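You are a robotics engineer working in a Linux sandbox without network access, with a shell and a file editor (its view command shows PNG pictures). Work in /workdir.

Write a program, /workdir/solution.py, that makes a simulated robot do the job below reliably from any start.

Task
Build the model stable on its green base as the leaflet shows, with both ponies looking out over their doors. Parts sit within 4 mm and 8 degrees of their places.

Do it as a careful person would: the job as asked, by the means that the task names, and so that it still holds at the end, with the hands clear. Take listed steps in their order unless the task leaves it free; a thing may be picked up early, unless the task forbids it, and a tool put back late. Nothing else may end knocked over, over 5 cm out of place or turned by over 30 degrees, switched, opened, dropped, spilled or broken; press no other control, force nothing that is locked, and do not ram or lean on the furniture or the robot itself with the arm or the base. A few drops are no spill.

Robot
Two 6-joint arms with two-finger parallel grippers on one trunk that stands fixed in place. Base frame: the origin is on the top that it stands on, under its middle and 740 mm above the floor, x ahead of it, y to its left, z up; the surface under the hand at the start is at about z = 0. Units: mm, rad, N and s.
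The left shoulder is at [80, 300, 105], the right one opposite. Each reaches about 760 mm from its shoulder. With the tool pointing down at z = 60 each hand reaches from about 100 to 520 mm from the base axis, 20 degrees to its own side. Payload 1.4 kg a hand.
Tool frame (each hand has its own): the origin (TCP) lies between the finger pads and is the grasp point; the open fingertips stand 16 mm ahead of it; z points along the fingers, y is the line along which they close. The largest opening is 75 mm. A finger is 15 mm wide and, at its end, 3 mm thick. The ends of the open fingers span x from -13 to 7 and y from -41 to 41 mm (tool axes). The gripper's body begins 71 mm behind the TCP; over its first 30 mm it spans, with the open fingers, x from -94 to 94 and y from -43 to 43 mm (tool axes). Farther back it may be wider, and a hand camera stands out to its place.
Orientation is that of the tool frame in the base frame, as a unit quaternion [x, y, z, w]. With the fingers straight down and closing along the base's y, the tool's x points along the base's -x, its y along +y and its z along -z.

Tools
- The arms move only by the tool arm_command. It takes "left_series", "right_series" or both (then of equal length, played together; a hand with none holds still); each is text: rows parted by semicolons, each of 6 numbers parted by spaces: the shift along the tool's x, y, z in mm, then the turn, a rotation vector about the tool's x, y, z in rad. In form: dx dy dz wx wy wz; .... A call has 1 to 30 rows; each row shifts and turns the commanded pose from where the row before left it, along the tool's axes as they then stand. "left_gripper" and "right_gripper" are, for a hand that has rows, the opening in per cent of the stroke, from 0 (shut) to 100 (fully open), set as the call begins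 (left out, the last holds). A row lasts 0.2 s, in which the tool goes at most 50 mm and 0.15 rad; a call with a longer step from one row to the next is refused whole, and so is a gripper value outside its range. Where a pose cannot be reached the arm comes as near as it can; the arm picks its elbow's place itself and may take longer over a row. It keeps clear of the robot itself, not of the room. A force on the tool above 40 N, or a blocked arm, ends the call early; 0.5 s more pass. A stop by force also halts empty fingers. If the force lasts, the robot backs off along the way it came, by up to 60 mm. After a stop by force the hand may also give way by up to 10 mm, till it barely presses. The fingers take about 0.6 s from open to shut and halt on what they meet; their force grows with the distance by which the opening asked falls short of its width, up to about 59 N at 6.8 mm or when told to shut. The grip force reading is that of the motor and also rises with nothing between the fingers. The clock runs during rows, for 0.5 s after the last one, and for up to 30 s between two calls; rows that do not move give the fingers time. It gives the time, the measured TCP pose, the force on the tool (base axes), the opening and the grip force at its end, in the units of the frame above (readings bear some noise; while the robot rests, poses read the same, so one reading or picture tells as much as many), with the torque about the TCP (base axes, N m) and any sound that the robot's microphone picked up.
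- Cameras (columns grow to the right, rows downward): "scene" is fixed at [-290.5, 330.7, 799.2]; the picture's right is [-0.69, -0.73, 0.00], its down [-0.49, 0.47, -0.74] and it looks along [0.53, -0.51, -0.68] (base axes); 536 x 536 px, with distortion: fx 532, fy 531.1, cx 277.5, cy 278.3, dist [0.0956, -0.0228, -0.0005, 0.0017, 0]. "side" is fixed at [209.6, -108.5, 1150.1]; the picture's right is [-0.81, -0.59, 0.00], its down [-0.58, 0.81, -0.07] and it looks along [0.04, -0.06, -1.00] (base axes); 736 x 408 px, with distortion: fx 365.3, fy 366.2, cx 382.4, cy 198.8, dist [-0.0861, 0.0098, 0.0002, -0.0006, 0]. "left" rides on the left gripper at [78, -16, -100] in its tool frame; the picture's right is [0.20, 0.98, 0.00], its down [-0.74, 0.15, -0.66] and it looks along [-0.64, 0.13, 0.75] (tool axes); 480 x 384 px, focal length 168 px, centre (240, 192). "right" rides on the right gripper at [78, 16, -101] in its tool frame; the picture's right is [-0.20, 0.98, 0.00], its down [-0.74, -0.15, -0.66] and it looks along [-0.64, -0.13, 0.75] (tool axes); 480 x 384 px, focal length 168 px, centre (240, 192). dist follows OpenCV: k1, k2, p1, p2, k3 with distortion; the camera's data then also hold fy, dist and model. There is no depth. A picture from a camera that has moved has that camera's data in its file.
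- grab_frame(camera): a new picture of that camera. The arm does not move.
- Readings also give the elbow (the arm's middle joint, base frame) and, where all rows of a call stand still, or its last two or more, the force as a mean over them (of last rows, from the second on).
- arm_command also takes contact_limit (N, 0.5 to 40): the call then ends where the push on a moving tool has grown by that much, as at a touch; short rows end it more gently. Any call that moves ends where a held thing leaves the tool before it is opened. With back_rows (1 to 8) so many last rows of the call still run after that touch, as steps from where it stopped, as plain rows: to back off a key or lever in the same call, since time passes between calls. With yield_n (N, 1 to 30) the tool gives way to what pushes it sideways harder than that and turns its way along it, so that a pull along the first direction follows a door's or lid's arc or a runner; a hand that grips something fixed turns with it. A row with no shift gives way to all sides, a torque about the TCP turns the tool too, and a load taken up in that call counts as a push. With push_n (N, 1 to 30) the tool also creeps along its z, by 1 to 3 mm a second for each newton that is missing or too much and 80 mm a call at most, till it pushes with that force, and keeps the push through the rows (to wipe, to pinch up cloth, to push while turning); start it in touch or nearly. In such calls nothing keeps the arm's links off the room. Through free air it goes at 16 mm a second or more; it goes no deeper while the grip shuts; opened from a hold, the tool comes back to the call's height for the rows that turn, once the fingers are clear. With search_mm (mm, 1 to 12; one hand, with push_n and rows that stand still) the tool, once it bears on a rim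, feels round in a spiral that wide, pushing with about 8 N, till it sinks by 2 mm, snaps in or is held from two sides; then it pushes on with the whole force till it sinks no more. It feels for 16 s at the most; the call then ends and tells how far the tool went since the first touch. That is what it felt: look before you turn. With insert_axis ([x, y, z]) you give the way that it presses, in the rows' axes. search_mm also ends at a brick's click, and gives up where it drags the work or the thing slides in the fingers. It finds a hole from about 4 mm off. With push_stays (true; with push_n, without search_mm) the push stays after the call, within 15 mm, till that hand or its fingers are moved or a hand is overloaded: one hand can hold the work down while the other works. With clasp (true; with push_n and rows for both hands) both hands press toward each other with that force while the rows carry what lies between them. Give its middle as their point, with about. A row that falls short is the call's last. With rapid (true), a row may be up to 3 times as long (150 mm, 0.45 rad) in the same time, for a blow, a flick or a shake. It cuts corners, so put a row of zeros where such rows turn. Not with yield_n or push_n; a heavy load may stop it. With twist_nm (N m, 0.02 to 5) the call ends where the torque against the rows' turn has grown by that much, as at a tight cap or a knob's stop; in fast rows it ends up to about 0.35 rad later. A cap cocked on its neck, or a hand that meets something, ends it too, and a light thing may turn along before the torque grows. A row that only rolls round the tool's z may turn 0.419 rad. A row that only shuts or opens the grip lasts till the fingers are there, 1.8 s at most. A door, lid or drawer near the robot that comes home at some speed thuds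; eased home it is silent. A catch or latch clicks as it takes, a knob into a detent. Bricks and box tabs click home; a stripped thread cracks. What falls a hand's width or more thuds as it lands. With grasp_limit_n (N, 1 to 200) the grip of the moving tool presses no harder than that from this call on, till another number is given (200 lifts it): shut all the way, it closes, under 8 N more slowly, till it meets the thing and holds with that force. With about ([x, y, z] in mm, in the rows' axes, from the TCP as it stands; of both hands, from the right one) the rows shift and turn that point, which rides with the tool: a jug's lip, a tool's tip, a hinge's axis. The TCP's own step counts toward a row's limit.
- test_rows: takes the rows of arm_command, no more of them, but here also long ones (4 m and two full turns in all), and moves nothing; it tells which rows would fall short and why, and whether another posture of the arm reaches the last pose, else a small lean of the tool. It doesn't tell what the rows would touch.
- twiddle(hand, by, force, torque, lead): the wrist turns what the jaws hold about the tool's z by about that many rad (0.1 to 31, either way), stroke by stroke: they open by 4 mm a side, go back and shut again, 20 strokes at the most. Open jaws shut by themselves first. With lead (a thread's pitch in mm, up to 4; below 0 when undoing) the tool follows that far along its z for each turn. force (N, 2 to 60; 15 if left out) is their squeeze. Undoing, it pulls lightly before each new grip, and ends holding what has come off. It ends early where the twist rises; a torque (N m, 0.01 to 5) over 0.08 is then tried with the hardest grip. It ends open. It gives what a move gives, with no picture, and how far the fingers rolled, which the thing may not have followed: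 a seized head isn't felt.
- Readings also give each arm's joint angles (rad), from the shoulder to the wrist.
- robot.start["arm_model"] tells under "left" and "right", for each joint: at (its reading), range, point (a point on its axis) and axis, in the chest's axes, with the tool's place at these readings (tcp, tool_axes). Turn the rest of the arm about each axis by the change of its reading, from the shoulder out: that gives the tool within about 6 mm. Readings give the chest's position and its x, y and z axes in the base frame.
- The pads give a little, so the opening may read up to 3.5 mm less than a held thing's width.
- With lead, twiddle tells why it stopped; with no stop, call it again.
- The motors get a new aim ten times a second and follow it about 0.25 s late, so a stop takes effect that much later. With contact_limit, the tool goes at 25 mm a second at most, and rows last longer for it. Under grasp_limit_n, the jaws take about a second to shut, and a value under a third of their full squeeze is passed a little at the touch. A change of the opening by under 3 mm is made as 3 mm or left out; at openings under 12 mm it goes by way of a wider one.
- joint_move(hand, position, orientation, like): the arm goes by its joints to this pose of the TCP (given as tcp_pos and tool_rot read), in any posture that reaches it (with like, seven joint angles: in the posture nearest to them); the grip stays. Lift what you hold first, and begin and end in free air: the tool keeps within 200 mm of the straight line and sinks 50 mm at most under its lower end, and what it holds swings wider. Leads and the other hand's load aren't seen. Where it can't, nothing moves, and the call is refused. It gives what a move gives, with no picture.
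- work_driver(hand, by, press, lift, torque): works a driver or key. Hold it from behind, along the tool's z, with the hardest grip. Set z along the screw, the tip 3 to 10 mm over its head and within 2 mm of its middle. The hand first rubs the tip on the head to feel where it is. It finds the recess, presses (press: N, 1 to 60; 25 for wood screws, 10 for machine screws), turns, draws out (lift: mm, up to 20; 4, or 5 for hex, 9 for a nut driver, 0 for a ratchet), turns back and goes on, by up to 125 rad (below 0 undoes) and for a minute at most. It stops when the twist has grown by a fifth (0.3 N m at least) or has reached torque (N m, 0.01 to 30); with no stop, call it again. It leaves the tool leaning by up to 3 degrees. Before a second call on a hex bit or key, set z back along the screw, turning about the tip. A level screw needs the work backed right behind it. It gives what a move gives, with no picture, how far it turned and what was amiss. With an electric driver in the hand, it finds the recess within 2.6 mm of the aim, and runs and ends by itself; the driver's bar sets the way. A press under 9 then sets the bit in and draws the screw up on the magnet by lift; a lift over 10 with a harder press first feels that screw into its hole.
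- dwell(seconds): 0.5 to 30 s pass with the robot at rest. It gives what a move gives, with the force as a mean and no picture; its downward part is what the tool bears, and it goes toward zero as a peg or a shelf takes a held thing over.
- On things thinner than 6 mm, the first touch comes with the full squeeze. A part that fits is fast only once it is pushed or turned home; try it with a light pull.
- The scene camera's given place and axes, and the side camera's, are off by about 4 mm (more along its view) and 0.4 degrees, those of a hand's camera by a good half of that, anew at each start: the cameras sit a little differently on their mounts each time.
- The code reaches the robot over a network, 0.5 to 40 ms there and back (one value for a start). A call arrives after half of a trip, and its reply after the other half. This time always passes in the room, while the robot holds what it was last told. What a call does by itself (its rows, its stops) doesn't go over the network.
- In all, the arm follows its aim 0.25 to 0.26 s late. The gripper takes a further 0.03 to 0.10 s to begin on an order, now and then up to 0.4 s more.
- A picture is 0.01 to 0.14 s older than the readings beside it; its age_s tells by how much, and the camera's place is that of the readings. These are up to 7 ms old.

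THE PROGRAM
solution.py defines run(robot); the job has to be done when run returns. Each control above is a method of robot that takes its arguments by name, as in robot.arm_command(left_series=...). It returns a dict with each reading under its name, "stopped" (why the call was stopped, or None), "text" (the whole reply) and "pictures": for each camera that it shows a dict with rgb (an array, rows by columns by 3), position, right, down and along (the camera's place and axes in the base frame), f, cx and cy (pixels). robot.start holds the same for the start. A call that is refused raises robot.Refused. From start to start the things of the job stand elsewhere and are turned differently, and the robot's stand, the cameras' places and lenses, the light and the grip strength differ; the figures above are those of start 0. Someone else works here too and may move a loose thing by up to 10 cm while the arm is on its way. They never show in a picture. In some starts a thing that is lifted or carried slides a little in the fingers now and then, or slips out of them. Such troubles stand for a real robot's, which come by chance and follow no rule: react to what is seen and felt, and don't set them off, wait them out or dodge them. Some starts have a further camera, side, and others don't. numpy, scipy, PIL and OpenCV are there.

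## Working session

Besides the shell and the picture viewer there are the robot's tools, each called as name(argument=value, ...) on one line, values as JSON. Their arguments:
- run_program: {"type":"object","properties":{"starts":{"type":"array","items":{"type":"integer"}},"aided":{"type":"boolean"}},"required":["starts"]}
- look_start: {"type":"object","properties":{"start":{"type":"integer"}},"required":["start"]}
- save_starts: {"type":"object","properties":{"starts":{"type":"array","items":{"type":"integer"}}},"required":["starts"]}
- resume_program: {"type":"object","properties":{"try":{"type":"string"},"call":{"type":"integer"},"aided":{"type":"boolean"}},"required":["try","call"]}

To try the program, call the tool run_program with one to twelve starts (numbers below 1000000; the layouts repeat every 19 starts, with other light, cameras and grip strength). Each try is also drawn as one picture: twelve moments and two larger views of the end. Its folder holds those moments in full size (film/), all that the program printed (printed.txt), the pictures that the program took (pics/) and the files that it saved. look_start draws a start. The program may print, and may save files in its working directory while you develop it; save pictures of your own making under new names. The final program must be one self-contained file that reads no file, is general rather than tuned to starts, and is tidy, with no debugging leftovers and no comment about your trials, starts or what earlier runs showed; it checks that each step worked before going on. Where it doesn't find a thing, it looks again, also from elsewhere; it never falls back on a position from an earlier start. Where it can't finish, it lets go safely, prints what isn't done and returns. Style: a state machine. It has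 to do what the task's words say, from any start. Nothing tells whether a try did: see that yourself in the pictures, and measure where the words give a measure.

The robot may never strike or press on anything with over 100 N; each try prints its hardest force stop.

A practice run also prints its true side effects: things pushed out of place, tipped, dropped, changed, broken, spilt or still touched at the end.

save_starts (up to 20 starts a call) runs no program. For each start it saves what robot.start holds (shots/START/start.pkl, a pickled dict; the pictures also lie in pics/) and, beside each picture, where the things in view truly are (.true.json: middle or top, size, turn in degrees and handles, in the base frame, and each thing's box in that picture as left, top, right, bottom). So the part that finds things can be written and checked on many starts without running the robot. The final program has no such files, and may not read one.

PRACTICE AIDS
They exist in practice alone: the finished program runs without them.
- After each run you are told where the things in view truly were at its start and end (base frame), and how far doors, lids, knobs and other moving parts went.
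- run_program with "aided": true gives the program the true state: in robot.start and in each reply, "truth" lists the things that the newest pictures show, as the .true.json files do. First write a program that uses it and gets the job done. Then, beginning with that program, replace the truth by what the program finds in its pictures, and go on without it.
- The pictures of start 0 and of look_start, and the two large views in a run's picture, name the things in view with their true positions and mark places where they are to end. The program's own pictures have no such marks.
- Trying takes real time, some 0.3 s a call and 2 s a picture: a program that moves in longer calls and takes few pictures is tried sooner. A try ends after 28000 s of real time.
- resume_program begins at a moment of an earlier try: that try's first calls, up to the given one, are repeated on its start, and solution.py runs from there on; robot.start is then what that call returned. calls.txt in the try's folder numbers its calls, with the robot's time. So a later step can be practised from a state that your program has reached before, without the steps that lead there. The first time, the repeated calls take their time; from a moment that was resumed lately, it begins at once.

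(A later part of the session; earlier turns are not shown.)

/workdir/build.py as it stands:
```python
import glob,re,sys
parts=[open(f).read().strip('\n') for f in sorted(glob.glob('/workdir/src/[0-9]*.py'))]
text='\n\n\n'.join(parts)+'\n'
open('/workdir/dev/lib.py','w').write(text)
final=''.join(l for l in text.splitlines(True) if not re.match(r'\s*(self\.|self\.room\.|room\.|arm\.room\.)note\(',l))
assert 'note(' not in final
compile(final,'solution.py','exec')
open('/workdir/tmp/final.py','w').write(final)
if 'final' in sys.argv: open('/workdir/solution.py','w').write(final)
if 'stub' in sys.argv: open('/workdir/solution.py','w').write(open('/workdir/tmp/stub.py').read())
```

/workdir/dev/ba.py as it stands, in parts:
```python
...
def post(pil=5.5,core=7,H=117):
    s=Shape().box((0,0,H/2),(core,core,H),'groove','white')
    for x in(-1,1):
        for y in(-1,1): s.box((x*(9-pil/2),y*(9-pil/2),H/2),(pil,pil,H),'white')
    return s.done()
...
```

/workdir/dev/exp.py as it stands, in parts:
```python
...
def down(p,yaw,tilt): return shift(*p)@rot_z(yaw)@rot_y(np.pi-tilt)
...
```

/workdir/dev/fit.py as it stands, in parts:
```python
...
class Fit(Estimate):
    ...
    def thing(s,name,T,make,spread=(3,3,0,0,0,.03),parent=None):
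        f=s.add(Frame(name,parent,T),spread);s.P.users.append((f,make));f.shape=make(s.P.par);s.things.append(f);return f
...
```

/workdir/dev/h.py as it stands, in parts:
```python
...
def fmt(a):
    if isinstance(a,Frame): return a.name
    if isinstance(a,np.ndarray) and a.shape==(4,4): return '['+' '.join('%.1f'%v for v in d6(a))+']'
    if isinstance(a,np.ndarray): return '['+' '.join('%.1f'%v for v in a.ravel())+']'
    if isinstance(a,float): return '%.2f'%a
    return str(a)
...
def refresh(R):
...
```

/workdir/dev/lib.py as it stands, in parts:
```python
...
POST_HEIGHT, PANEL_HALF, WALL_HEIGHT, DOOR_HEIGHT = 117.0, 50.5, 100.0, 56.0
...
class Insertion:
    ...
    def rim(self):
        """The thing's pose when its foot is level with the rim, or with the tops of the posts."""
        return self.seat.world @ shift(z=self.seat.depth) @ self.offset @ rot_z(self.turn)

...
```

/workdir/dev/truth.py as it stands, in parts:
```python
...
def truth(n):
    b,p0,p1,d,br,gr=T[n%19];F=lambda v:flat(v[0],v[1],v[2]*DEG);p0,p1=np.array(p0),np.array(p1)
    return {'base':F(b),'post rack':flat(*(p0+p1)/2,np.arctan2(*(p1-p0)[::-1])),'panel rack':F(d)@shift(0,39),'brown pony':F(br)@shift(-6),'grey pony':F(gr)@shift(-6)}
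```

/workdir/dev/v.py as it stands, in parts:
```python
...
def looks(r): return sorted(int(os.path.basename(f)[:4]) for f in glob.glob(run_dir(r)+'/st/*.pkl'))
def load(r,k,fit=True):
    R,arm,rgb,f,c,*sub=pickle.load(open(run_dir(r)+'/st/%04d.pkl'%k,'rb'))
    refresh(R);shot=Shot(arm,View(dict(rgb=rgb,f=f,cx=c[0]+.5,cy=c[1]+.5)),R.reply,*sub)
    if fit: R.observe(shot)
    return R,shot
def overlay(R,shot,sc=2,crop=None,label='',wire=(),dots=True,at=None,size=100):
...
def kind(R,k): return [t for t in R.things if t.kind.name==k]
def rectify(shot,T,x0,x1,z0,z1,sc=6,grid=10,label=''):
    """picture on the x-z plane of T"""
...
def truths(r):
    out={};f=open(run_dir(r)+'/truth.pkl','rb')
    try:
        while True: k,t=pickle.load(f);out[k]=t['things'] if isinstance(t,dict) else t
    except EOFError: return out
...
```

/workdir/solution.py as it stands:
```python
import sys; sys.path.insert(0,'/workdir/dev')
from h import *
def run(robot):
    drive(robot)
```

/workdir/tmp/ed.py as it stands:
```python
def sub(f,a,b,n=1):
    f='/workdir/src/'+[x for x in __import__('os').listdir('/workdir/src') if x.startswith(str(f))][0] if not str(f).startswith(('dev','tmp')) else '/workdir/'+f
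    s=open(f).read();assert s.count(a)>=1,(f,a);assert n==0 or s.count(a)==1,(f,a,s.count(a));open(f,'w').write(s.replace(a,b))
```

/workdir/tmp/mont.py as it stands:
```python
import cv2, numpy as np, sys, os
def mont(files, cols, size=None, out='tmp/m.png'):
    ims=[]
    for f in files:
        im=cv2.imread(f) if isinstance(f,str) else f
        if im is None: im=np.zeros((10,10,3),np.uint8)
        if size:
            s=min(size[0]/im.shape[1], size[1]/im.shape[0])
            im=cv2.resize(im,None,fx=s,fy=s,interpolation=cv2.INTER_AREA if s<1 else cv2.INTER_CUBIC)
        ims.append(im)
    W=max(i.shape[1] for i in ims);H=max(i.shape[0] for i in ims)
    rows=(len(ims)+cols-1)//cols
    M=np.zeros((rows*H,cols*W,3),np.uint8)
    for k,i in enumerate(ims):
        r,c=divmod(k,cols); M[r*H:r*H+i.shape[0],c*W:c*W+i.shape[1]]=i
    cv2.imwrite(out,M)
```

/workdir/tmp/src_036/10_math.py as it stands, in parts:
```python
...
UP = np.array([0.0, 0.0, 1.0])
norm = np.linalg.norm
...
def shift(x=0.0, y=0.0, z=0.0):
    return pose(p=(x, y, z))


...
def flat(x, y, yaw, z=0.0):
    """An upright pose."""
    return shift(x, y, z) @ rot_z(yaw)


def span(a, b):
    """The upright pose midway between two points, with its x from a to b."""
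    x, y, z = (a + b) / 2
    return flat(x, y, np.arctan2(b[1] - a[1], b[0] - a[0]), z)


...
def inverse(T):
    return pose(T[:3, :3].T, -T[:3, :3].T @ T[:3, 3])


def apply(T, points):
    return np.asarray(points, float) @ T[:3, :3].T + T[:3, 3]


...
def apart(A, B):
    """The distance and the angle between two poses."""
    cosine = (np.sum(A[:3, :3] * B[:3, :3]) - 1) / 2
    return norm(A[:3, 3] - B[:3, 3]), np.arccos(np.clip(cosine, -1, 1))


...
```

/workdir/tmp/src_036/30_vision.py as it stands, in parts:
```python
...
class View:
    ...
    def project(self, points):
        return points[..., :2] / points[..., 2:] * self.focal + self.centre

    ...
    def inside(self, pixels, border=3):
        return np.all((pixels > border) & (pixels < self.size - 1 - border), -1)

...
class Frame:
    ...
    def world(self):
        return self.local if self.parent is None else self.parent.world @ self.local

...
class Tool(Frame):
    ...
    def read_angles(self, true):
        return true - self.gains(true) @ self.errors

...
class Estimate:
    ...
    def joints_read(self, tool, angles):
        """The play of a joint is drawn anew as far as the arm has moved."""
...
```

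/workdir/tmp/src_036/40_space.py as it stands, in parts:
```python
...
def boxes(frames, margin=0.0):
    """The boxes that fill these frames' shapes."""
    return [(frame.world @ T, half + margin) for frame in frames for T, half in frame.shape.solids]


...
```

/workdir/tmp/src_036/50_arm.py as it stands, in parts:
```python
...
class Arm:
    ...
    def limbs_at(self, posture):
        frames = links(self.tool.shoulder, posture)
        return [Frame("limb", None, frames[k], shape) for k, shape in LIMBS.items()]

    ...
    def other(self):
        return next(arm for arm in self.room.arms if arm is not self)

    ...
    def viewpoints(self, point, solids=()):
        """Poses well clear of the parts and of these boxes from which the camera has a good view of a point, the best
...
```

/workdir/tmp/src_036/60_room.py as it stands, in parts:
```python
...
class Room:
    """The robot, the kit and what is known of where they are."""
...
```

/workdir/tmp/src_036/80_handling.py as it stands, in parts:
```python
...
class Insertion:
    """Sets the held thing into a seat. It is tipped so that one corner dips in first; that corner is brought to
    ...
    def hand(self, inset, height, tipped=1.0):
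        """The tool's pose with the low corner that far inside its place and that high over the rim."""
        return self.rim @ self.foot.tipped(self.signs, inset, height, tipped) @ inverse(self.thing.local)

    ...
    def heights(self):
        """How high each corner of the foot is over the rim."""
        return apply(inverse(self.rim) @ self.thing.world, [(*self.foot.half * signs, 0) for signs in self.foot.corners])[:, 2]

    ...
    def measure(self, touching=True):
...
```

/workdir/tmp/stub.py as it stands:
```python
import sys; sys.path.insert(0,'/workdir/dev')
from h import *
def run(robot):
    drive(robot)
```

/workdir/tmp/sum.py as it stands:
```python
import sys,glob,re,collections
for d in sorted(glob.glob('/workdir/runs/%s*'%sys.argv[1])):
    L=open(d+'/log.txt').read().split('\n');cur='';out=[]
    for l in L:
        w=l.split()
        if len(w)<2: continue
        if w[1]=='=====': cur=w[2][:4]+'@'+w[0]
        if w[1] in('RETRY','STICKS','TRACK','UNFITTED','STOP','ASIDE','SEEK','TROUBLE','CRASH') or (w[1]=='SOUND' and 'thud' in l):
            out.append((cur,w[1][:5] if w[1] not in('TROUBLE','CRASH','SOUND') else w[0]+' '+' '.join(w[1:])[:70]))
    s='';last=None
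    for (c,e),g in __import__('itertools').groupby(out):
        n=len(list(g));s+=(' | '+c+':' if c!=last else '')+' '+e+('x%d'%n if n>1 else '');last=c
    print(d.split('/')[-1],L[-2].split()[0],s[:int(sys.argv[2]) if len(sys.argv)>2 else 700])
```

```bash
cd /workdir && ./r - <<'E'
from ed import sub
sub(50,'''        for turn, tilt, height, back in itertools.product((0, -0.5, 0.5), (0, 12, 24, 36, 48), (160, 190, 230, 280),
                                                          (-30, 0, 30, 60, 100, 150, 185, 220, 280, 360)):''','''        for turn, tilt, height, back in itertools.product(np.linspace(-1.5, 1.5, 7), range(0, 49, 12), (160, 190, 230, 280),
                                                          (-30, 0, 30, 60, 100, 150, 185, 220, 280, 360)):''')
sub(80,'''            if self.heights().max() < -2.3:
                return True''','''            if 2 * self.heights().max() - self.heights().mean() < -1:
                return True''')
sub(80,'''                z = self.measure()[2]
                if z < height + 5:''','''                z = self.measure()[2]
                if self.wedged():
                    return False
                if z < height + 5:''')
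sub(80,'''    def call_watcher(self):''','''    def post_tops(self):
        return [apply(post.world, POST_HEIGHT * UP) for post in self.posts]

    def wedged(self):
        """Whether the panel forces its posts apart, as it does with an end that has missed its groove."""
        return self.posts and math.dist(*self.post_tops()) > apart(*(post.world for post in self.posts))[0] + 8

    def call_watcher(self):''')
sub(80,'''            tops = span(*(apply(post.world, POST_HEIGHT * UP) for post in self.posts))
            self.offset = inverse(self.seat.world @ shift(z=self.seat.depth)) @ tops
''','''            self.offset = inverse(self.seat.world @ shift(z=self.seat.depth)) @ span(*self.post_tops())
''')
sub(80,'''        goes straight down. An end that misses its groove would wedge the posts apart."""''','''        goes straight down."""''')
E
sed -n 1,30p src/10_math.py; python build.py; cat > tmp/a.py <<'E'
from v import *
Room.note=lambda *a:0
for d in sorted(glob.glob('/workdir/runs/036_*')):
    out=[]
    for f in sorted(glob.glob(d+'/ck*'),key=lambda f:int(os.path.basename(f)[2:].split('_')[0])):
        R,job,name=pickle.load(open(f,'rb'))
        if name!='place' or job.move.seat.depth+job.move.seat.world[2,3]<100: continue
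        refresh(R);I=Insertion(job.move);arm=I.arm
        q0=arm.postures([I.hand(I.inset,10)])
        postures=q0+arm.postures([I.hand(0,-I.seat.depth+I.thing.kind.drop,0)])
        R.estimate.joints_read(arm.tool,arm.tool.read_angles(q0[0]));arm.limbs=arm.limbs_at(q0[0])
        clear=[box for q in postures for box in boxes(arm.limbs_at(q),35)];t0=time.time()
        v=next(arm.other.viewpoints(apply(I.rim,20*UP),clear),None)
        out.append('%s %s'%(I.thing.name[:4],'-' if v is None else '%.0f'%norm((v@arm.other.camera.local)[:3,3]-I.rim[:3,3])))
    print(d[-3:],', '.join(out),'%.1fs'%(time.time()-t0))
E
./r tmp/a.py
```

```text
"""Builds the model stable as its leaflet shows.

Lengths are in mm and angles in rad. Poses are 4 x 4 matrices, in the robot's base frame unless said otherwise.
"""
import contextlib
import functools
import itertools

import cv2
import numpy as np
from scipy.linalg import expm
from scipy.spatial import ConvexHull
from scipy.spatial.transform import Rotation

DEG = np.pi / 180
UP = np.array([0.0, 0.0, 1.0])
norm = np.linalg.norm


# ---------------------------------------------------------------- poses

def pose(R=np.eye(3), p=(0, 0, 0)):
    T = np.eye(4)
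    T[:3, :3], T[:3, 3] = R, p
    return T


def shift(x=0.0, y=0.0, z=0.0):
    return pose(p=(x, y, z))

232 divi 372, wall 372, wall 306, wall 372, wall 306, door 293, door 327, roof 372, vane 287 0.1sTraceback (most recent call last):
  File "/workdir/tmp/a.py", line 9, in <module>
    q0=arm.postures([I.hand(I.inset,10)])
  File "/workdir/dev/lib.py", line 1398, in postures
    raise NoWay(f"the {self.side} hand cannot reach that")
lib.NoWay: the right hand cannot reach that
```

```bash
cd /workdir && ./r - <<'E'
from ed import sub
sub(80,'''        return self.posts and math.dist(*self.post_tops()) > apart(*(post.world for post in self.posts))[0] + 8''','''        return self.posts and norm(np.subtract(*self.post_tops())) > apart(*(post.world for post in self.posts))[0] + 8''')
sub('tmp/a.py','''        q0=arm.postures([I.hand(I.inset,10)])''','''        try: q0=arm.postures([I.hand(I.inset,6)])
        except NoWay: out.append('x');continue''')
E
python build.py; ./r tmp/a.py; grep -c "watch " runs/036*/log.txt
```

```text
232 divi 372, wall 372, wall 306, wall 372, wall 306, door 293, door 327, roof 372, vane 287 0.1s
234 divi 366, wall 366, wall 301, wall 301, x, wall 301, wall 366, door 300, door 333, roof 333, vane 294 0.1s
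235 divi 287, wall 350, wall 366, wall 321, wall 301, door 366, door 354, roof 321, vane 419 0.1s
238 divi 365, wall 365, wall 300, wall 365, wall 332, door 299, door 332, roof 280, vane 293 0.1s
240 divi 336, wall 336, wall 325, wall 369, wall 336, door 291, door 325, roof 369, vane 365 0.1s
242 divi 331, wall 331, wall 364, wall 364, wall 331, door 319, door 331, roof 382, roof 382, vane 359 0.1s
runs/036_start232/log.txt:11
runs/036_start234/log.txt:15
runs/036_start235/log.txt:18
runs/036_start238/log.txt:14
runs/036_start240/log.txt:12
runs/036_start242/log.txt:11
```

```bash
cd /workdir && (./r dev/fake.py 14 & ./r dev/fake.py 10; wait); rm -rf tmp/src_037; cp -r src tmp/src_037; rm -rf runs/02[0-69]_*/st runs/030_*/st
```

```text
The stable is built.
14 placed 18 calls 449 pics 349 rows 3772 retries 0 45s 0 [] 
The stable is built.
10 placed 18 calls 485 pics 367 rows 4287 retries 0 61s 0 [] 
```

run_program(starts=[266,269,271,274,275,277], aided=true)

```text
start 266: the program ran to its end; ended at 1548 s after 968 calls; force stops 0; side effects: none; picture: runs/037_start266/film.png
truly, at the start (base frame, mm): stable base middle [253.0, -212.0, 8.0], turned 2.0 degrees; grooved post middle [440.0, 147.0, 64.0], turned -87.0 degrees; grooved post middle [443.0, 100.0, 64.0], turned -87.0 degrees; grooved post middle [446.0, 52.0, 64.0], turned -87.0 degrees; grooved post middle [448.0, 4.0, 64.0], turned -87.0 degrees; grooved post middle [451.0, -44.0, 64.0], turned -87.0 degrees; grooved post middle [454.0, -92.0, 64.0], turned -87.0 degrees; red wall middle [263.0, 182.0, 55.0], turned -9.0 degrees; red wall middle [257.0, 143.0, 55.0], turned -9.0 degrees; red wall middle [250.0, 105.0, 55.0], turned -9.0 degrees; red wall middle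 [244.0, 66.0, 55.0], turned -9.0 degrees; stall divider middle [238.0, 28.0, 55.0], turned -9.0 degrees; green half door middle [231.0, -11.0, 33.0], turned -9.0 degrees; green half door middle [225.0, -49.0, 33.0], turned -9.0 degrees; brown pony middle [75.0, -598.0, 39.0], turned 6.0 degrees; grey pony middle [120.0, -403.0, 39.0], turned 29.0 degrees
truly, at the end (base frame, mm): stable base middle [286.0, -241.0, 8.0], turned -16.0 degrees; grooved post middle [172.0, -240.0, 63.0], turned -16.0 degrees; grooved post middle [203.0, -134.0, 63.0], turned 164.0 degrees; grooved post middle [278.0, -270.0, 63.0], turned 164.0 degrees; grooved post middle [309.0, -165.0, 63.0], turned 164.0 degrees; grooved post middle [384.0, -301.0, 63.0], turned 164.0 degrees; grooved post middle [414.0, -195.0, 63.0], turned 164.0 degrees; red wall middle [188.0, -186.0, 66.0], turned -106.0 degrees; red wall middle [255.0, -149.0, 66.0], turned -17.0 degrees; red wall middle [362.0, -180.0, 66.0], turned -16.0 degrees; red wall middle [399.0, -248.0, 66.0], turned 74.0 degrees; stall divider middle [293.0, -217.0, 66.0], turned 74.0 degrees; green half door middle [225.0, -255.0, 44.0], turned -16.0 degrees; green half door middle [331.0, -286.0, 44.0], turned -16.0 degrees; brown pony middle [239.0, -207.0, 51.0], turned -106.0 degrees; grey pony middle [345.0, -237.0, 51.0], turned -107.0 degrees
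The stable is built.

start 269: the program ran to its end; ended at 1718 s after 1083 calls; force stops 0; side effects: none; picture: runs/037_start269/film.png
truly, at the start (base frame, mm): stable base middle [360.0, -158.0, 8.0], turned 177.0 degrees; grooved post middle [474.0, 296.0, 64.0], turned -100.0 degrees; grooved post middle [465.0, 249.0, 64.0], turned -100.0 degrees; grooved post middle [457.0, 202.0, 64.0], turned -100.0 degrees; grooved post middle [448.0, 155.0, 64.0], turned -100.0 degrees; grooved post middle [440.0, 107.0, 64.0], turned -100.0 degrees; grooved post middle [431.0, 60.0, 64.0], turned -100.0 degrees; red wall middle [277.0, 276.0, 55.0], turned -16.0 degrees; red wall middle [266.0, 238.0, 55.0], turned -16.0 degrees; red wall middle [254.0, 201.0, 55.0], turned -16.0 degrees; red wall middle [243.0, 163.0, 55.0], turned -16.0 degrees; stall divider middle [232.0, 126.0, 55.0], turned -16.0 degrees; green half door middle [221.0, 89.0, 33.0], turned -16.0 degrees; green half door middle [210.0, 51.0, 33.0], turned -16.0 degrees; brown pony middle [321.0, -427.0, 39.0], turned -6.0 degrees; grey pony middle [193.0, -544.0, 39.0], turned -74.0 degrees
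truly, at the end (base frame, mm): stable base middle [314.0, -144.0, 8.0], turned 164.0 degrees; grooved post middle [186.0, -190.0, 63.0], turned 163.0 degrees; grooved post middle [291.0, -221.0, 63.0], turned 164.0 degrees; grooved post middle [217.0, -84.0, 63.0], turned -106.0 degrees; grooved post middle [323.0, -116.0, 63.0], turned -107.0 degrees; grooved post middle [397.0, -252.0, 63.0], turned -106.0 degrees; grooved post middle [428.0, -147.0, 63.0], turned 164.0 degrees; red wall middle [238.0, -205.0, 66.0], turned -17.0 degrees; red wall middle [202.0, -137.0, 66.0], turned -107.0 degrees; red wall middle [343.0, -237.0, 66.0], turned -16.0 degrees; red wall middle [413.0, -199.0, 66.0], turned 73.0 degrees; stall divider middle [307.0, -168.0, 66.0], turned 73.0 degrees; green half door middle [270.0, -100.0, 44.0], turned -16.0 degrees; green half door middle [376.0, -131.0, 44.0], turned -16.0 degrees; grey pony middle [256.0, -147.0, 51.0], turned 73.0 degrees; toy trough middle [281.0, -59.0, 22.0], turned 163.0 degrees
The stable is built.

start 271: the program ran to its end; ended at 1312 s after 850 calls; force stops 0; side effects: none; picture: runs/037_start271/film.png
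truly, at the start (base frame, mm): stable base middle [269.0, 246.0, 8.0], turned -89.0 degrees; grooved post middle [487.0, 667.0, 64.0], turned -104.0 degrees; grooved post middle [475.0, 621.0, 64.0], turned -104.0 degrees; grooved post middle [463.0, 574.0, 64.0], turned -104.0 degrees; grooved post middle [451.0, 528.0, 64.0], turned -104.0 degrees; grooved post middle [439.0, 481.0, 64.0], turned -104.0 degrees; grooved post middle [427.0, 435.0, 64.0], turned -104.0 degrees; red wall middle [159.0, 683.0, 55.0], turned 32.0 degrees; red wall middle [180.0, 650.0, 55.0], turned 32.0 degrees; red wall middle [197.0, 621.0, 55.0], turned 32.0 degrees; red wall middle [222.0, 584.0, 55.0], turned 32.0 degrees; stall divider middle [243.0, 551.0, 55.0], turned 32.0 degrees; green half door middle [264.0, 518.0, 33.0], turned 32.0 degrees; green half door middle [285.0, 486.0, 33.0], turned 32.0 degrees; brown pony middle [163.0, 67.0, 39.0], turned 176.0 degrees; grey pony middle [342.0, 3.0, 39.0], turned -166.0 degrees
truly, at the end (base frame, mm): stable base middle [298.0, 213.0, 8.0], turned -60.0 degrees; grooved post middle [217.0, 293.0, 63.0], turned 120.0 degrees; grooved post middle [272.0, 198.0, 63.0], turned 120.0 degrees; grooved post middle [312.0, 349.0, 63.0], turned -150.0 degrees; grooved post middle [368.0, 253.0, 63.0], turned -150.0 degrees; grooved post middle [327.0, 103.0, 63.0], turned 120.0 degrees; grooved post middle [423.0, 158.0, 63.0], turned 120.0 degrees; red wall middle [265.0, 321.0, 66.0], turned 30.0 degrees; red wall middle [340.0, 300.0, 66.0], turned -60.0 degrees; red wall middle [395.0, 205.0, 66.0], turned -60.0 degrees; red wall middle [375.0, 131.0, 66.0], turned 30.0 degrees; stall divider middle [321.0, 226.0, 66.0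], turned 30.0 degrees; green half door middle [245.0, 245.0, 44.0], turned -60.0 degrees; green half door middle [300.0, 150.0, 44.0], turned -60.0 degrees; brown pony middle [288.0, 271.0, 51.0], turned -150.0 degrees; grey pony middle [343.0, 176.0, 51.0], turned -150.0 degrees
The stable is built.

start 274: the simulator could not run this start; take another

start 275: the program ran to its end; ended at 1454 s after 879 calls; force stops 0; side effects: none; picture: runs/037_start275/film.png
truly, at the start (base frame, mm): stable base middle [321.0, -255.0, 8.0], turned 178.0 degrees; grooved post middle [363.0, 157.0, 64.0], turned -66.0 degrees; grooved post middle [382.0, 113.0, 64.0], turned -66.0 degrees; grooved post middle [402.0, 69.0, 64.0], turned -66.0 degrees; grooved post middle [422.0, 25.0, 64.0], turned -66.0 degrees; grooved post middle [442.0, -18.0, 64.0], turned -66.0 degrees; grooved post middle [461.0, -62.0, 64.0], turned -66.0 degrees; red wall middle [138.0, 128.0, 55.0], turned 12.0 degrees; red wall middle [146.0, 90.0, 55.0], turned 12.0 degrees; red wall middle [154.0, 52.0, 55.0], turned 12.0 degrees; red wall middle [162.0, 14.0, 55.0], turned 12.0 degrees; stall divider middle [170.0, -25.0, 55.0], turned 12.0 degrees; green half door middle [178.0, -63.0, 33.0], turned 12.0 degrees; green half door middle [186.0, -101.0, 33.0], turned 12.0 degrees; brown pony middle [150.0, -437.0, 39.0], turned 101.0 degrees; grey pony middle [225.0, -553.0, 39.0], turned -62.0 degrees
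truly, at the end (base frame, mm): stable base middle [357.0, -244.0, 8.0], turned 141.0 degrees; grooved post middle [221.0, -236.0, 63.0], turned -130.0 degrees; grooved post middle [306.0, -306.0, 63.0], turned -129.0 degrees; grooved post middle [291.0, -151.0, 63.0], turned -41.0 degrees; grooved post middle [376.0, -221.0, 63.0], turned -39.0 degrees; grooved post middle [391.0, -376.0, 63.0], turned -129.0 degrees; grooved post middle [460.0, -290.0, 63.0], turned -129.0 degrees; red wall middle [262.0, -271.0, 66.0], turned -39.0 degrees; red wall middle [256.0, -193.0, 66.0], turned 51.0 degrees; red wall middle [348.0, -341.0, 66.0], turned -39.0 degrees; red wall middle [426.0, -333.0, 66.0], turned 51.0 degrees; stall divider middle [341.0, -263.0, 66.0], turned 51.0 degrees; green half door middle [333.0, -186.0, 44.0], turned -39.0 degrees; green half door middle [418.0, -256.0, 44.0], turned -39.0 degrees; brown pony middle [386.0, -294.0, 51.0], turned 51.0 degrees; grey pony middle [302.0, -224.0, 51.0], turned 51.0 degrees
The stable is built.

start 277: the program ran to its end; ended at 1671 s after 1049 calls; force stops 0; side effects: none; picture: runs/037_start277/film.png
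truly, at the start (base frame, mm): stable base middle [306.0, -240.0, 8.0], turned -179.0 degrees; grooved post middle [473.0, 195.0, 64.0], turned -91.0 degrees; grooved post middle [472.0, 147.0, 64.0], turned -91.0 degrees; grooved post middle [471.0, 99.0, 64.0], turned -91.0 degrees; grooved post middle [469.0, 51.0, 64.0], turned -91.0 degrees; grooved post middle [468.0, 3.0, 64.0], turned -91.0 degrees; grooved post middle [467.0, -45.0, 64.0], turned -91.0 degrees; red wall middle [263.0, 221.0, 55.0], turned 8.0 degrees; red wall middle [269.0, 182.0, 55.0], turned 8.0 degrees; red wall middle [274.0, 143.0, 55.0], turned 8.0 degrees; red wall middle [279.0, 105.0, 55.0], turned 8.0 degrees; stall divider middle [284.0, 66.0, 55.0], turned 8.0 degrees; green half door middle [290.0, 27.0, 33.0], turned 8.0 degrees; green half door middle [295.0, -11.0, 33.0], turned 8.0 degrees; brown pony middle [494.0, -263.0, 39.0], turned 90.0 degrees; grey pony middle [201.0, -511.0, 39.0], turned 173.0 degrees
truly, at the end (base frame, mm): stable base middle [298.0, -263.0, 8.0], turned -133.0 degrees; grooved post middle [202.0, -324.0, 63.0], turned -43.0 degrees; grooved post middle [276.0, -243.0, 63.0], turned 137.0 degrees; grooved post middle [283.0, -398.0, 63.0], turned -133.0 degrees; grooved post middle [357.0, -317.0, 63.0], turned -133.0 degrees; grooved post middle [351.0, -162.0, 63.0], turned -133.0 degrees; grooved post middle [432.0, -236.0, 63.0], turned -133.0 degrees; red wall middle [243.0, -361.0, 66.0], turned -42.0 degrees; red wall middle [320.0, -357.0, 66.0], turned 48.0 degrees; red wall middle [394.0, -276.0, 66.0], turned 47.0 degrees; red wall middle [392.0, -199.0, 66.0], turned -42.0 degrees; stall divider middle [317.0, -280.0,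 66.0], turned -43.0 degrees; green half door middle [239.0, -283.0, 44.0], turned 47.0 degrees; green half door middle [313.0, -203.0, 44.0], turned 47.0 degrees; brown pony middle [350.0, -236.0, 51.0], turned 137.0 degrees; grey pony middle [275.0, -317.0, 51.0], turned 138.0 degrees
The stable is built.
```

```bash
cd /workdir; python tmp/sum.py 037 900 2>&1 | tail -8; ls runs | tail -6
```

```text
037_start266 968  | grey@95: UNFITx2 | brow@127: TRACK | post@234: TRACK | post@347: TRACK | post@385: TRACK | wall@605: RETRYx2 STICK | roof@872: TRACK
037_start269 1083  | : UNFIT 40 TROUBLE the base is not where it was SEEK | trou@67: TRACK | post@202: TRACK | post@238: RETRY | post@322: TRACK | post@391: TRACK | wall@783: RETRY
037_start271 850  | trou@59: TRACK | grey@94: TRACK | brow@127: TRACK | roof@734: RETRY
037_start275 879  | : UNFIT 40 TROUBLE the base is not where it was SEEK | grey@133: UNFIT TRACKx2 | post@199: RETRY | roof@786: TRACKx3
037_start277 1049  | trou@58: 61 TROUBLE the trough is not where it was SEEK | trou@68: TRACK | brow@115: TRACK | post@181: TRACK | post@321: TRACK | post@362: TRACK | wall@652: TRACK | wall@718: TRACK
036_start242
037_start266
037_start269
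037_start271
037_start275
037_start277
```

```bash
cd /workdir && cat > tmp/endcheck.py <<'E'
from v import *
Room.note=lambda *a:0
ims=[]
for d in sorted(sum((glob.glob('/workdir/runs/%s_*'%r) for r in sys.argv[1:]),[])):
    if not os.path.exists(d+'/truth.pkl'): continue
    T=truths(d);last={}
    for k in sorted(T):
        for t in T[k]: last[t['name']]=(k,t)
    b=last['stable base'][1];B=inverse(flat(*b['centre'][:2],b['yaw']*DEG))
    print(d[-3:],max(T),[(n.split()[-1],k,fmt(apply(B,t['centre'])),(t['yaw']-b['yaw'])%360,t.get('tilt')) for n,(k,t) in last.items() if any(w in n for w in('roof','vane','trough'))])
    k=looks(d)[-1];R,s=load(d,k);ims.append(overlay(R,s,1,label=d[-3:],dots=False))
mont(ims,3)
E
./r tmp/endcheck.py 036 037; ls runs/037_start266/pics | tail -3; ls runs/037_start266/pics | wc -l
```

```text
232 870 []
234 1058 []
235 1000 []
238 928 []
240 962 []
242 973 []
266 967 []
269 1082 []
271 849 []
275 877 []
277 1048 []
998_left.png
999_right.json
999_right.png
856
```

View /workdir/tmp/m.png

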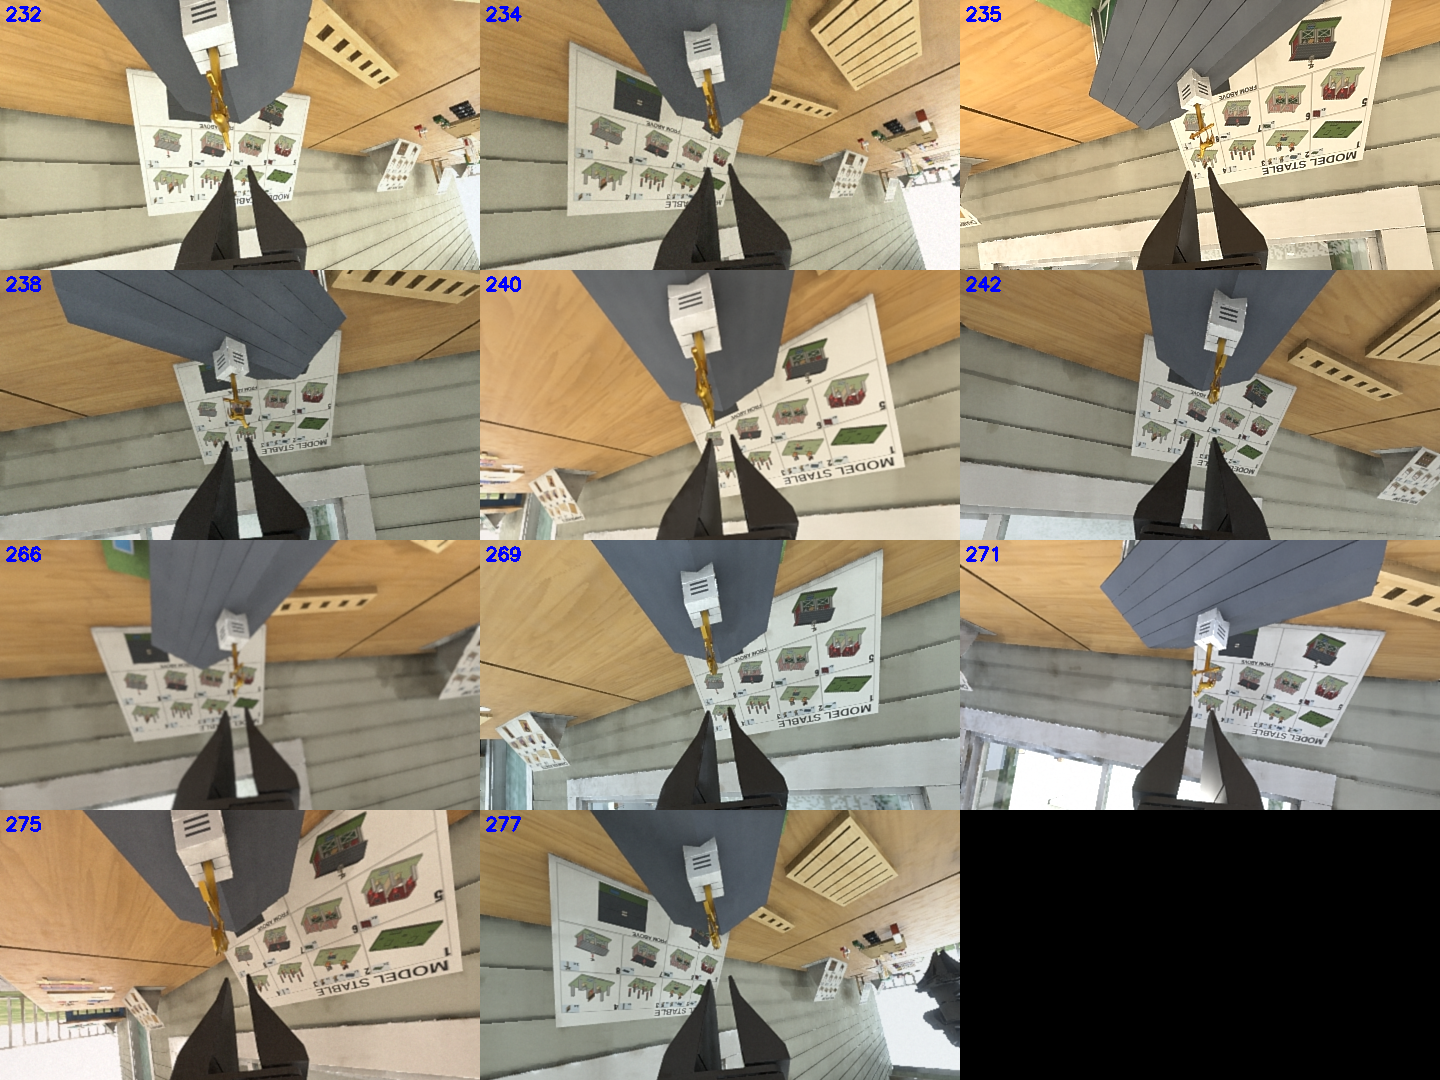

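```bash
cd /workdir && for d in runs/036_* runs/037_*; do echo $d; awk '/ lower /{l=$0} / left (roof|vane|trough)/{print "   " l "  ==> " $0}' $d/log.txt | cut -c1-150; done
```

```text
runs/036_start232
   85 lower [-1.3 -0.1 -4.8 -0.0] [-0.2 -0.4 0.1] top -4.8  ==> 89 left trough [0.3 0.1 -0.3 0.0 0.2 -0.1] 84 70
   820 lower [-0.8 1.9 -3.6 -1.8] [-0.8 0.0 0.0] top -3.6  ==> 825 left roof [-0.0 0.1 0.8 1.0 0.1 0.1] 193 150
   865 lower [2.3 -0.2 -15.4 -0.2] [-0.5 -0.6 0.3] top -15.4  ==> 870 left vane [-0.4 0.2 -0.4 0.1 -0.6 0.0] 30 25
runs/036_start234
   84 lower [-0.8 -1.3 -3.7 -1.2] [-0.4 0.2 0.1] top -3.7  ==> 88 left trough [0.1 0.1 0.3 -0.4 -0.2 0.6] 94 86
   895 lower [0.9 0.1 -91.9 0.5] [0.1 0.1 -0.2] top -91.8  ==> 950 left vane [-0.1 -0.6 -0.2 1.4 -0.1 0.6] 11 9
   1004 lower [-0.3 -0.7 -5.5 0.3] [0.1 0.1 -0.1] top -5.4  ==> 1009 left roof [-0.2 0.1 -0.6 -0.3 0.1 0.0] 193 178
   1053 lower [-0.5 0.5 -15.7 0.5] [0.3 0.2 0.2] top -15.7  ==> 1058 left vane [0.1 0.4 -0.1 -0.3 0.1 -0.2] 20 13
runs/036_start235
   82 lower [-1.9 0.0 -5.2 0.0] [-0.3 0.4 0.0] top -5.1  ==> 86 left trough [0.3 -0.1 -0.3 0.0 0.1 -0.1] 85 76
   954 lower [-0.4 -1.3 -5.3 -0.4] [-0.2 -0.1 0.4] top -5.3  ==> 959 left roof [0.1 -0.1 -0.7 -0.1 -0.2 0.1] 155 134
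   993 lower [0.1 -0.3 -17.6 -0.3] [0.2 0.1 -0.2] top -17.6  ==> 998 left vane [0.0 0.2 -0.0 -0.1 0.0 -0.0] 2 1
   993 lower [0.1 -0.3 -17.6 -0.3] [0.2 0.1 -0.2] top -17.6  ==> 1000 left vane [-0.3 0.3 -0.0 -0.3 -0.3 0.0] 12 9
runs/036_start238
   105 lower [-2.3 0.9 -5.1 -1.1] [-0.0 -0.4 0.3] top -5.1  ==> 111 left trough [0.5 -0.4 -0.5 0.3 0.4 -0.2] 89 76
   879 lower [0.2 1.5 -5.9 0.7] [0.3 -0.2 0.2] top -5.9  ==> 884 left roof [0.1 0.1 -0.4 0.3 0.1 -0.1] 165 157
   921 lower [-0.5 -0.6 -17.1 -0.6] [-0.0 -0.2 -0.3] top -17.1  ==> 926 left vane [-0.0 -0.2 -0.0 0.1 -0.0 -0.0] 5 3
   921 lower [-0.5 -0.6 -17.1 -0.6] [-0.0 -0.2 -0.3] top -17.1  ==> 928 left vane [-0.2 0.4 -1.1 -0.7 -0.0 -0.1] 25 23
runs/036_start240
   102 lower [-0.9 -1.3 -4.1 -1.3] [-0.3 0.2 0.0] top -4.1  ==> 108 left trough [0.4 0.7 -0.3 -1.2 0.2 0.0] 97 55
   915 lower [-0.2 -0.5 -6.7 0.6] [0.0 -0.1 -0.0] top -6.6  ==> 920 left roof [0.4 0.1 -0.6 0.0 0.3 -0.0] 177 163
   957 lower [0.5 -0.4 -15.7 -0.4] [0.2 -0.2 -0.2] top -15.7  ==> 962 left vane [-0.4 -0.2 -0.3 -0.4 -0.4 -0.0] 25 18
runs/036_start242
   84 lower [-1.5 -0.2 -4.5 0.3] [-0.0 -0.4 -0.2] top -4.5  ==> 88 left trough [-0.7 -0.4 -0.3 -0.3 -0.2 0.4] 86 65
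   732 lower [0.5 -0.2 -92.3 0.6] [0.3 0.2 -0.4] top -91.9  ==> 757 left vane [0.0 -0.0 -0.0 0.0 0.0 0.0] 2 2
   732 lower [0.5 -0.2 -92.3 0.6] [0.3 0.2 -0.4] top -91.9  ==> 759 left vane [0.5 -0.1 -0.0 0.1 0.7 -0.0] 17 14
   927 lower [-2.5 -0.4 -4.1 -0.9] [-0.3 0.4 0.1] top -1.7  ==> 931 left roof [-0.0 0.0 1.0 -0.4 -0.5 0.1] 147 142
   968 lower [0.1 -0.5 -16.0 -0.5] [-0.2 -0.0 0.2] top -16.0  ==> 973 left vane [0.2 -0.1 -0.1 -0.3 0.2 -0.1] 26 19
runs/037_start266
   89 lower [-0.9 0.2 -4.5 -0.2] [-0.1 0.1 -0.0] top -4.4  ==> 93 left trough [0.2 -0.1 -0.1 -0.2 0.3 -0.5] 92 75
   839 lower [-0.0 -0.7 -92.0 -0.4] [-0.2 0.1 -0.2] top -91.7  ==> 866 left vane [0.0 0.7 -0.1 -0.6 -0.0 -0.2] 5 3
   839 lower [-0.0 -0.7 -92.0 -0.4] [-0.2 0.1 -0.2] top -91.7  ==> 868 left vane [0.5 -0.4 -0.1 0.5 0.7 -0.1] 16 11
   915 lower [-0.0 -1.5 -6.7 0.5] [0.1 -0.0 0.2] top -6.6  ==> 920 left roof [0.2 -0.0 -1.0 0.1 0.1 0.1] 190 164
   960 lower [0.6 -0.3 -14.7 -0.3] [0.8 -0.5 0.1] top -14.7  ==> 965 left vane [-0.0 -0.3 -0.0 0.1 -0.0 0.0] 3 2
   960 lower [0.6 -0.3 -14.7 -0.3] [0.8 -0.5 0.1] top -14.7  ==> 967 left vane [0.3 -0.6 -0.1 1.0 0.5 0.0] 21 14
runs/037_start269
   93 lower [-0.9 0.3 -4.4 0.4] [0.2 0.1 -0.1] top -4.2  ==> 97 left trough [0.2 -0.4 -0.2 0.1 -0.3 -0.2] 86 72
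   951 lower [0.5 0.1 -90.4 -0.0] [-0.1 0.0 0.0] top -90.3  ==> 981 left vane [-0.2 -0.0 -0.1 -0.3 -0.3 -0.1] 20 11
   1024 lower [-1.1 -2.0 -5.9 1.9] [0.0 0.0 0.0] top -5.7  ==> 1029 left roof [-0.2 -0.4 -0.3 -0.1 0.0 -0.1] 184 180
   1077 lower [-0.6 0.6 -15.9 0.6] [0.1 0.3 -0.2] top -15.9  ==> 1082 left vane [-0.2 0.2 0.3 -0.1 -0.3 -0.1] 26 20
runs/037_start271
   87 lower [-1.9 -0.7 -4.1 0.8] [0.1 -0.3 -0.0] top -4.1  ==> 91 left trough [1.8 0.8 -0.3 0.1 -0.4 0.3] 79 72
   800 lower [-0.9 2.0 -5.0 0.9] [0.3 0.0 -0.3] top -5.0  ==> 805 left roof [0.0 0.0 0.4 -0.7 0.2 -0.0] 143 116
   842 lower [-0.5 -0.5 -15.7 -0.5] [0.3 -0.1 -0.1] top -15.7  ==> 847 left vane [-0.0 0.1 0.0 0.0 0.0 0.0] 3 3
   842 lower [-0.5 -0.5 -15.7 -0.5] [0.3 -0.1 -0.1] top -15.7  ==> 849 left vane [-0.0 -0.2 -0.5 -0.1 -0.5 0.1] 22 20
runs/037_start275
   95 lower [-0.9 -0.4 -4.3 0.1] [-0.1 -0.1 -0.3] top -4.1  ==> 99 left trough [-0.2 0.1 -0.2 -0.0 -0.1 -0.8] 85 77
   757 lower [1.5 -0.3 -91.0 -0.3] [-0.0 -0.5 0.0] top -90.1  ==> 782 left vane [-0.1 -0.1 -0.1 0.4 -0.2 -0.0] 28 19
   824 lower [0.7 -1.0 -5.9 -0.2] [0.1 -0.3 0.3] top -5.8  ==> 829 left roof [-0.2 0.0 -1.0 0.1 0.1 0.1] 189 182
   872 lower [0.3 -0.2 -14.0 -0.2] [-0.6 0.4 0.2] top -14.0  ==> 877 left vane [0.4 -0.0 -0.6 0.4 0.6 -0.1] 33 20
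runs/037_start277
   107 lower [-0.4 -0.5 -3.6 -0.3] [-0.2 -0.4 -0.1] top -3.6  ==> 113 left trough [-0.3 0.6 -0.1 0.5 -0.1 0.0] 85 72
   917 lower [0.3 -0.7 -93.1 -0.4] [0.7 0.4 -0.2] top -92.4  ==> 943 left vane [0.4 0.5 0.1 0.1 0.3 0.4] 26 19
   994 lower [0.4 0.8 -5.3 -0.5] [0.3 -0.3 0.3] top -5.3  ==> 999 left roof [-0.4 0.0 -0.6 -0.5 0.0 -0.0] 165 158
   1043 lower [0.2 -0.2 -15.9 -0.2] [0.2 0.1 0.1] top -15.9  ==> 1048 left vane [-0.0 -0.2 0.0 -0.4 0.0 0.1] 26 16
```

```bash
cd /workdir && grep -n "def vane_shape" -A16 src/20_shapes.py; cat > tmp/a.py <<'E'
from v import *
Room.note=lambda *a:0
ims=[]
for d in sorted(glob.glob('/workdir/runs/03[67]_*')):
    if not os.path.exists(d+'/log.txt'): continue
    best=(0,)
    for k in looks(d)[-45:]:
        R,s=load(d,k,False);t=R.vane;cam=(inverse(t.world)@s.arm.camera.world)[:3,3]-(0,0,45)
        p=apply(inverse(s.arm.camera.world)@t.world,(0,0,45))
        if p[2]<20 or not s.view.inside(s.view.project(p),20) or s.view.project(p)[1]>200 or (t.parent is s.arm.tool): continue
        q=abs(cam[1])/norm(cam)**2
        if q>best[0]: best=(q,k)
    R,s=load(d,best[1]);ims.append(rectify(s,R.vane.world,-40,40,0,75,4,200,'%s %d'%(d[-3:],best[1])))
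mont(ims,4)
E
./r tmp/a.py
```

```text
201:def vane_shape():
202-    """A stem with a round end under an arrow that points along x, with a horse on it."""
203-    ring = np.array([(np.sin(a), np.cos(a)) for a in np.arange(6) * np.pi / 3])
204-    end = list(itertools.product((-1.4, 1.4), (-1.6, 1.6), [0.5]))
205-    shape = Shape().hull(end + [(x, y, z) for x, y in (3.2, 3) * ring for z in (2.7, 46.5)], "gold")
206-    shape.hull([(x, y, 48 + z) for z, y in 1.7 * ring for x in (-18, 15.5)], "gold")
207-    shape.hull([(15.5, y, 48 + z) for z, y in 4.5 * ring] + [(23, 0, 48)], "gold")
208-    shape.box((-15, -3, 51), (9, 3, 69), "unknown", solid=False).box((4, -1.5, 69), (16, 1.5, 77), "unknown", solid=False)
209-    return shape.solid((-3, -3, 0), (3, 3, 46)).solid((-18, -3, 46), (16, 3, 77)).solid((15, -4, 44), (23, 4, 52)).done("gold")
210-
211-
212-# Cuts through a finger: z, x of the camera's side, x of the back, y of the inner face and of the outer.
213-FINGER = np.array([(16, 4.8, -4.3, 0, 3), (3, 5.4, -17.5, 0, 5), (-11.5, 5.4, -29.5, 0.7, 7.5),
214-                   (-44.8, 5.7, -60.4, 2.9, 21.3), (-52.3, 5.7, -74, 2.9, 24.3)])
215-
216-
217-def finger_shape(sign):
```

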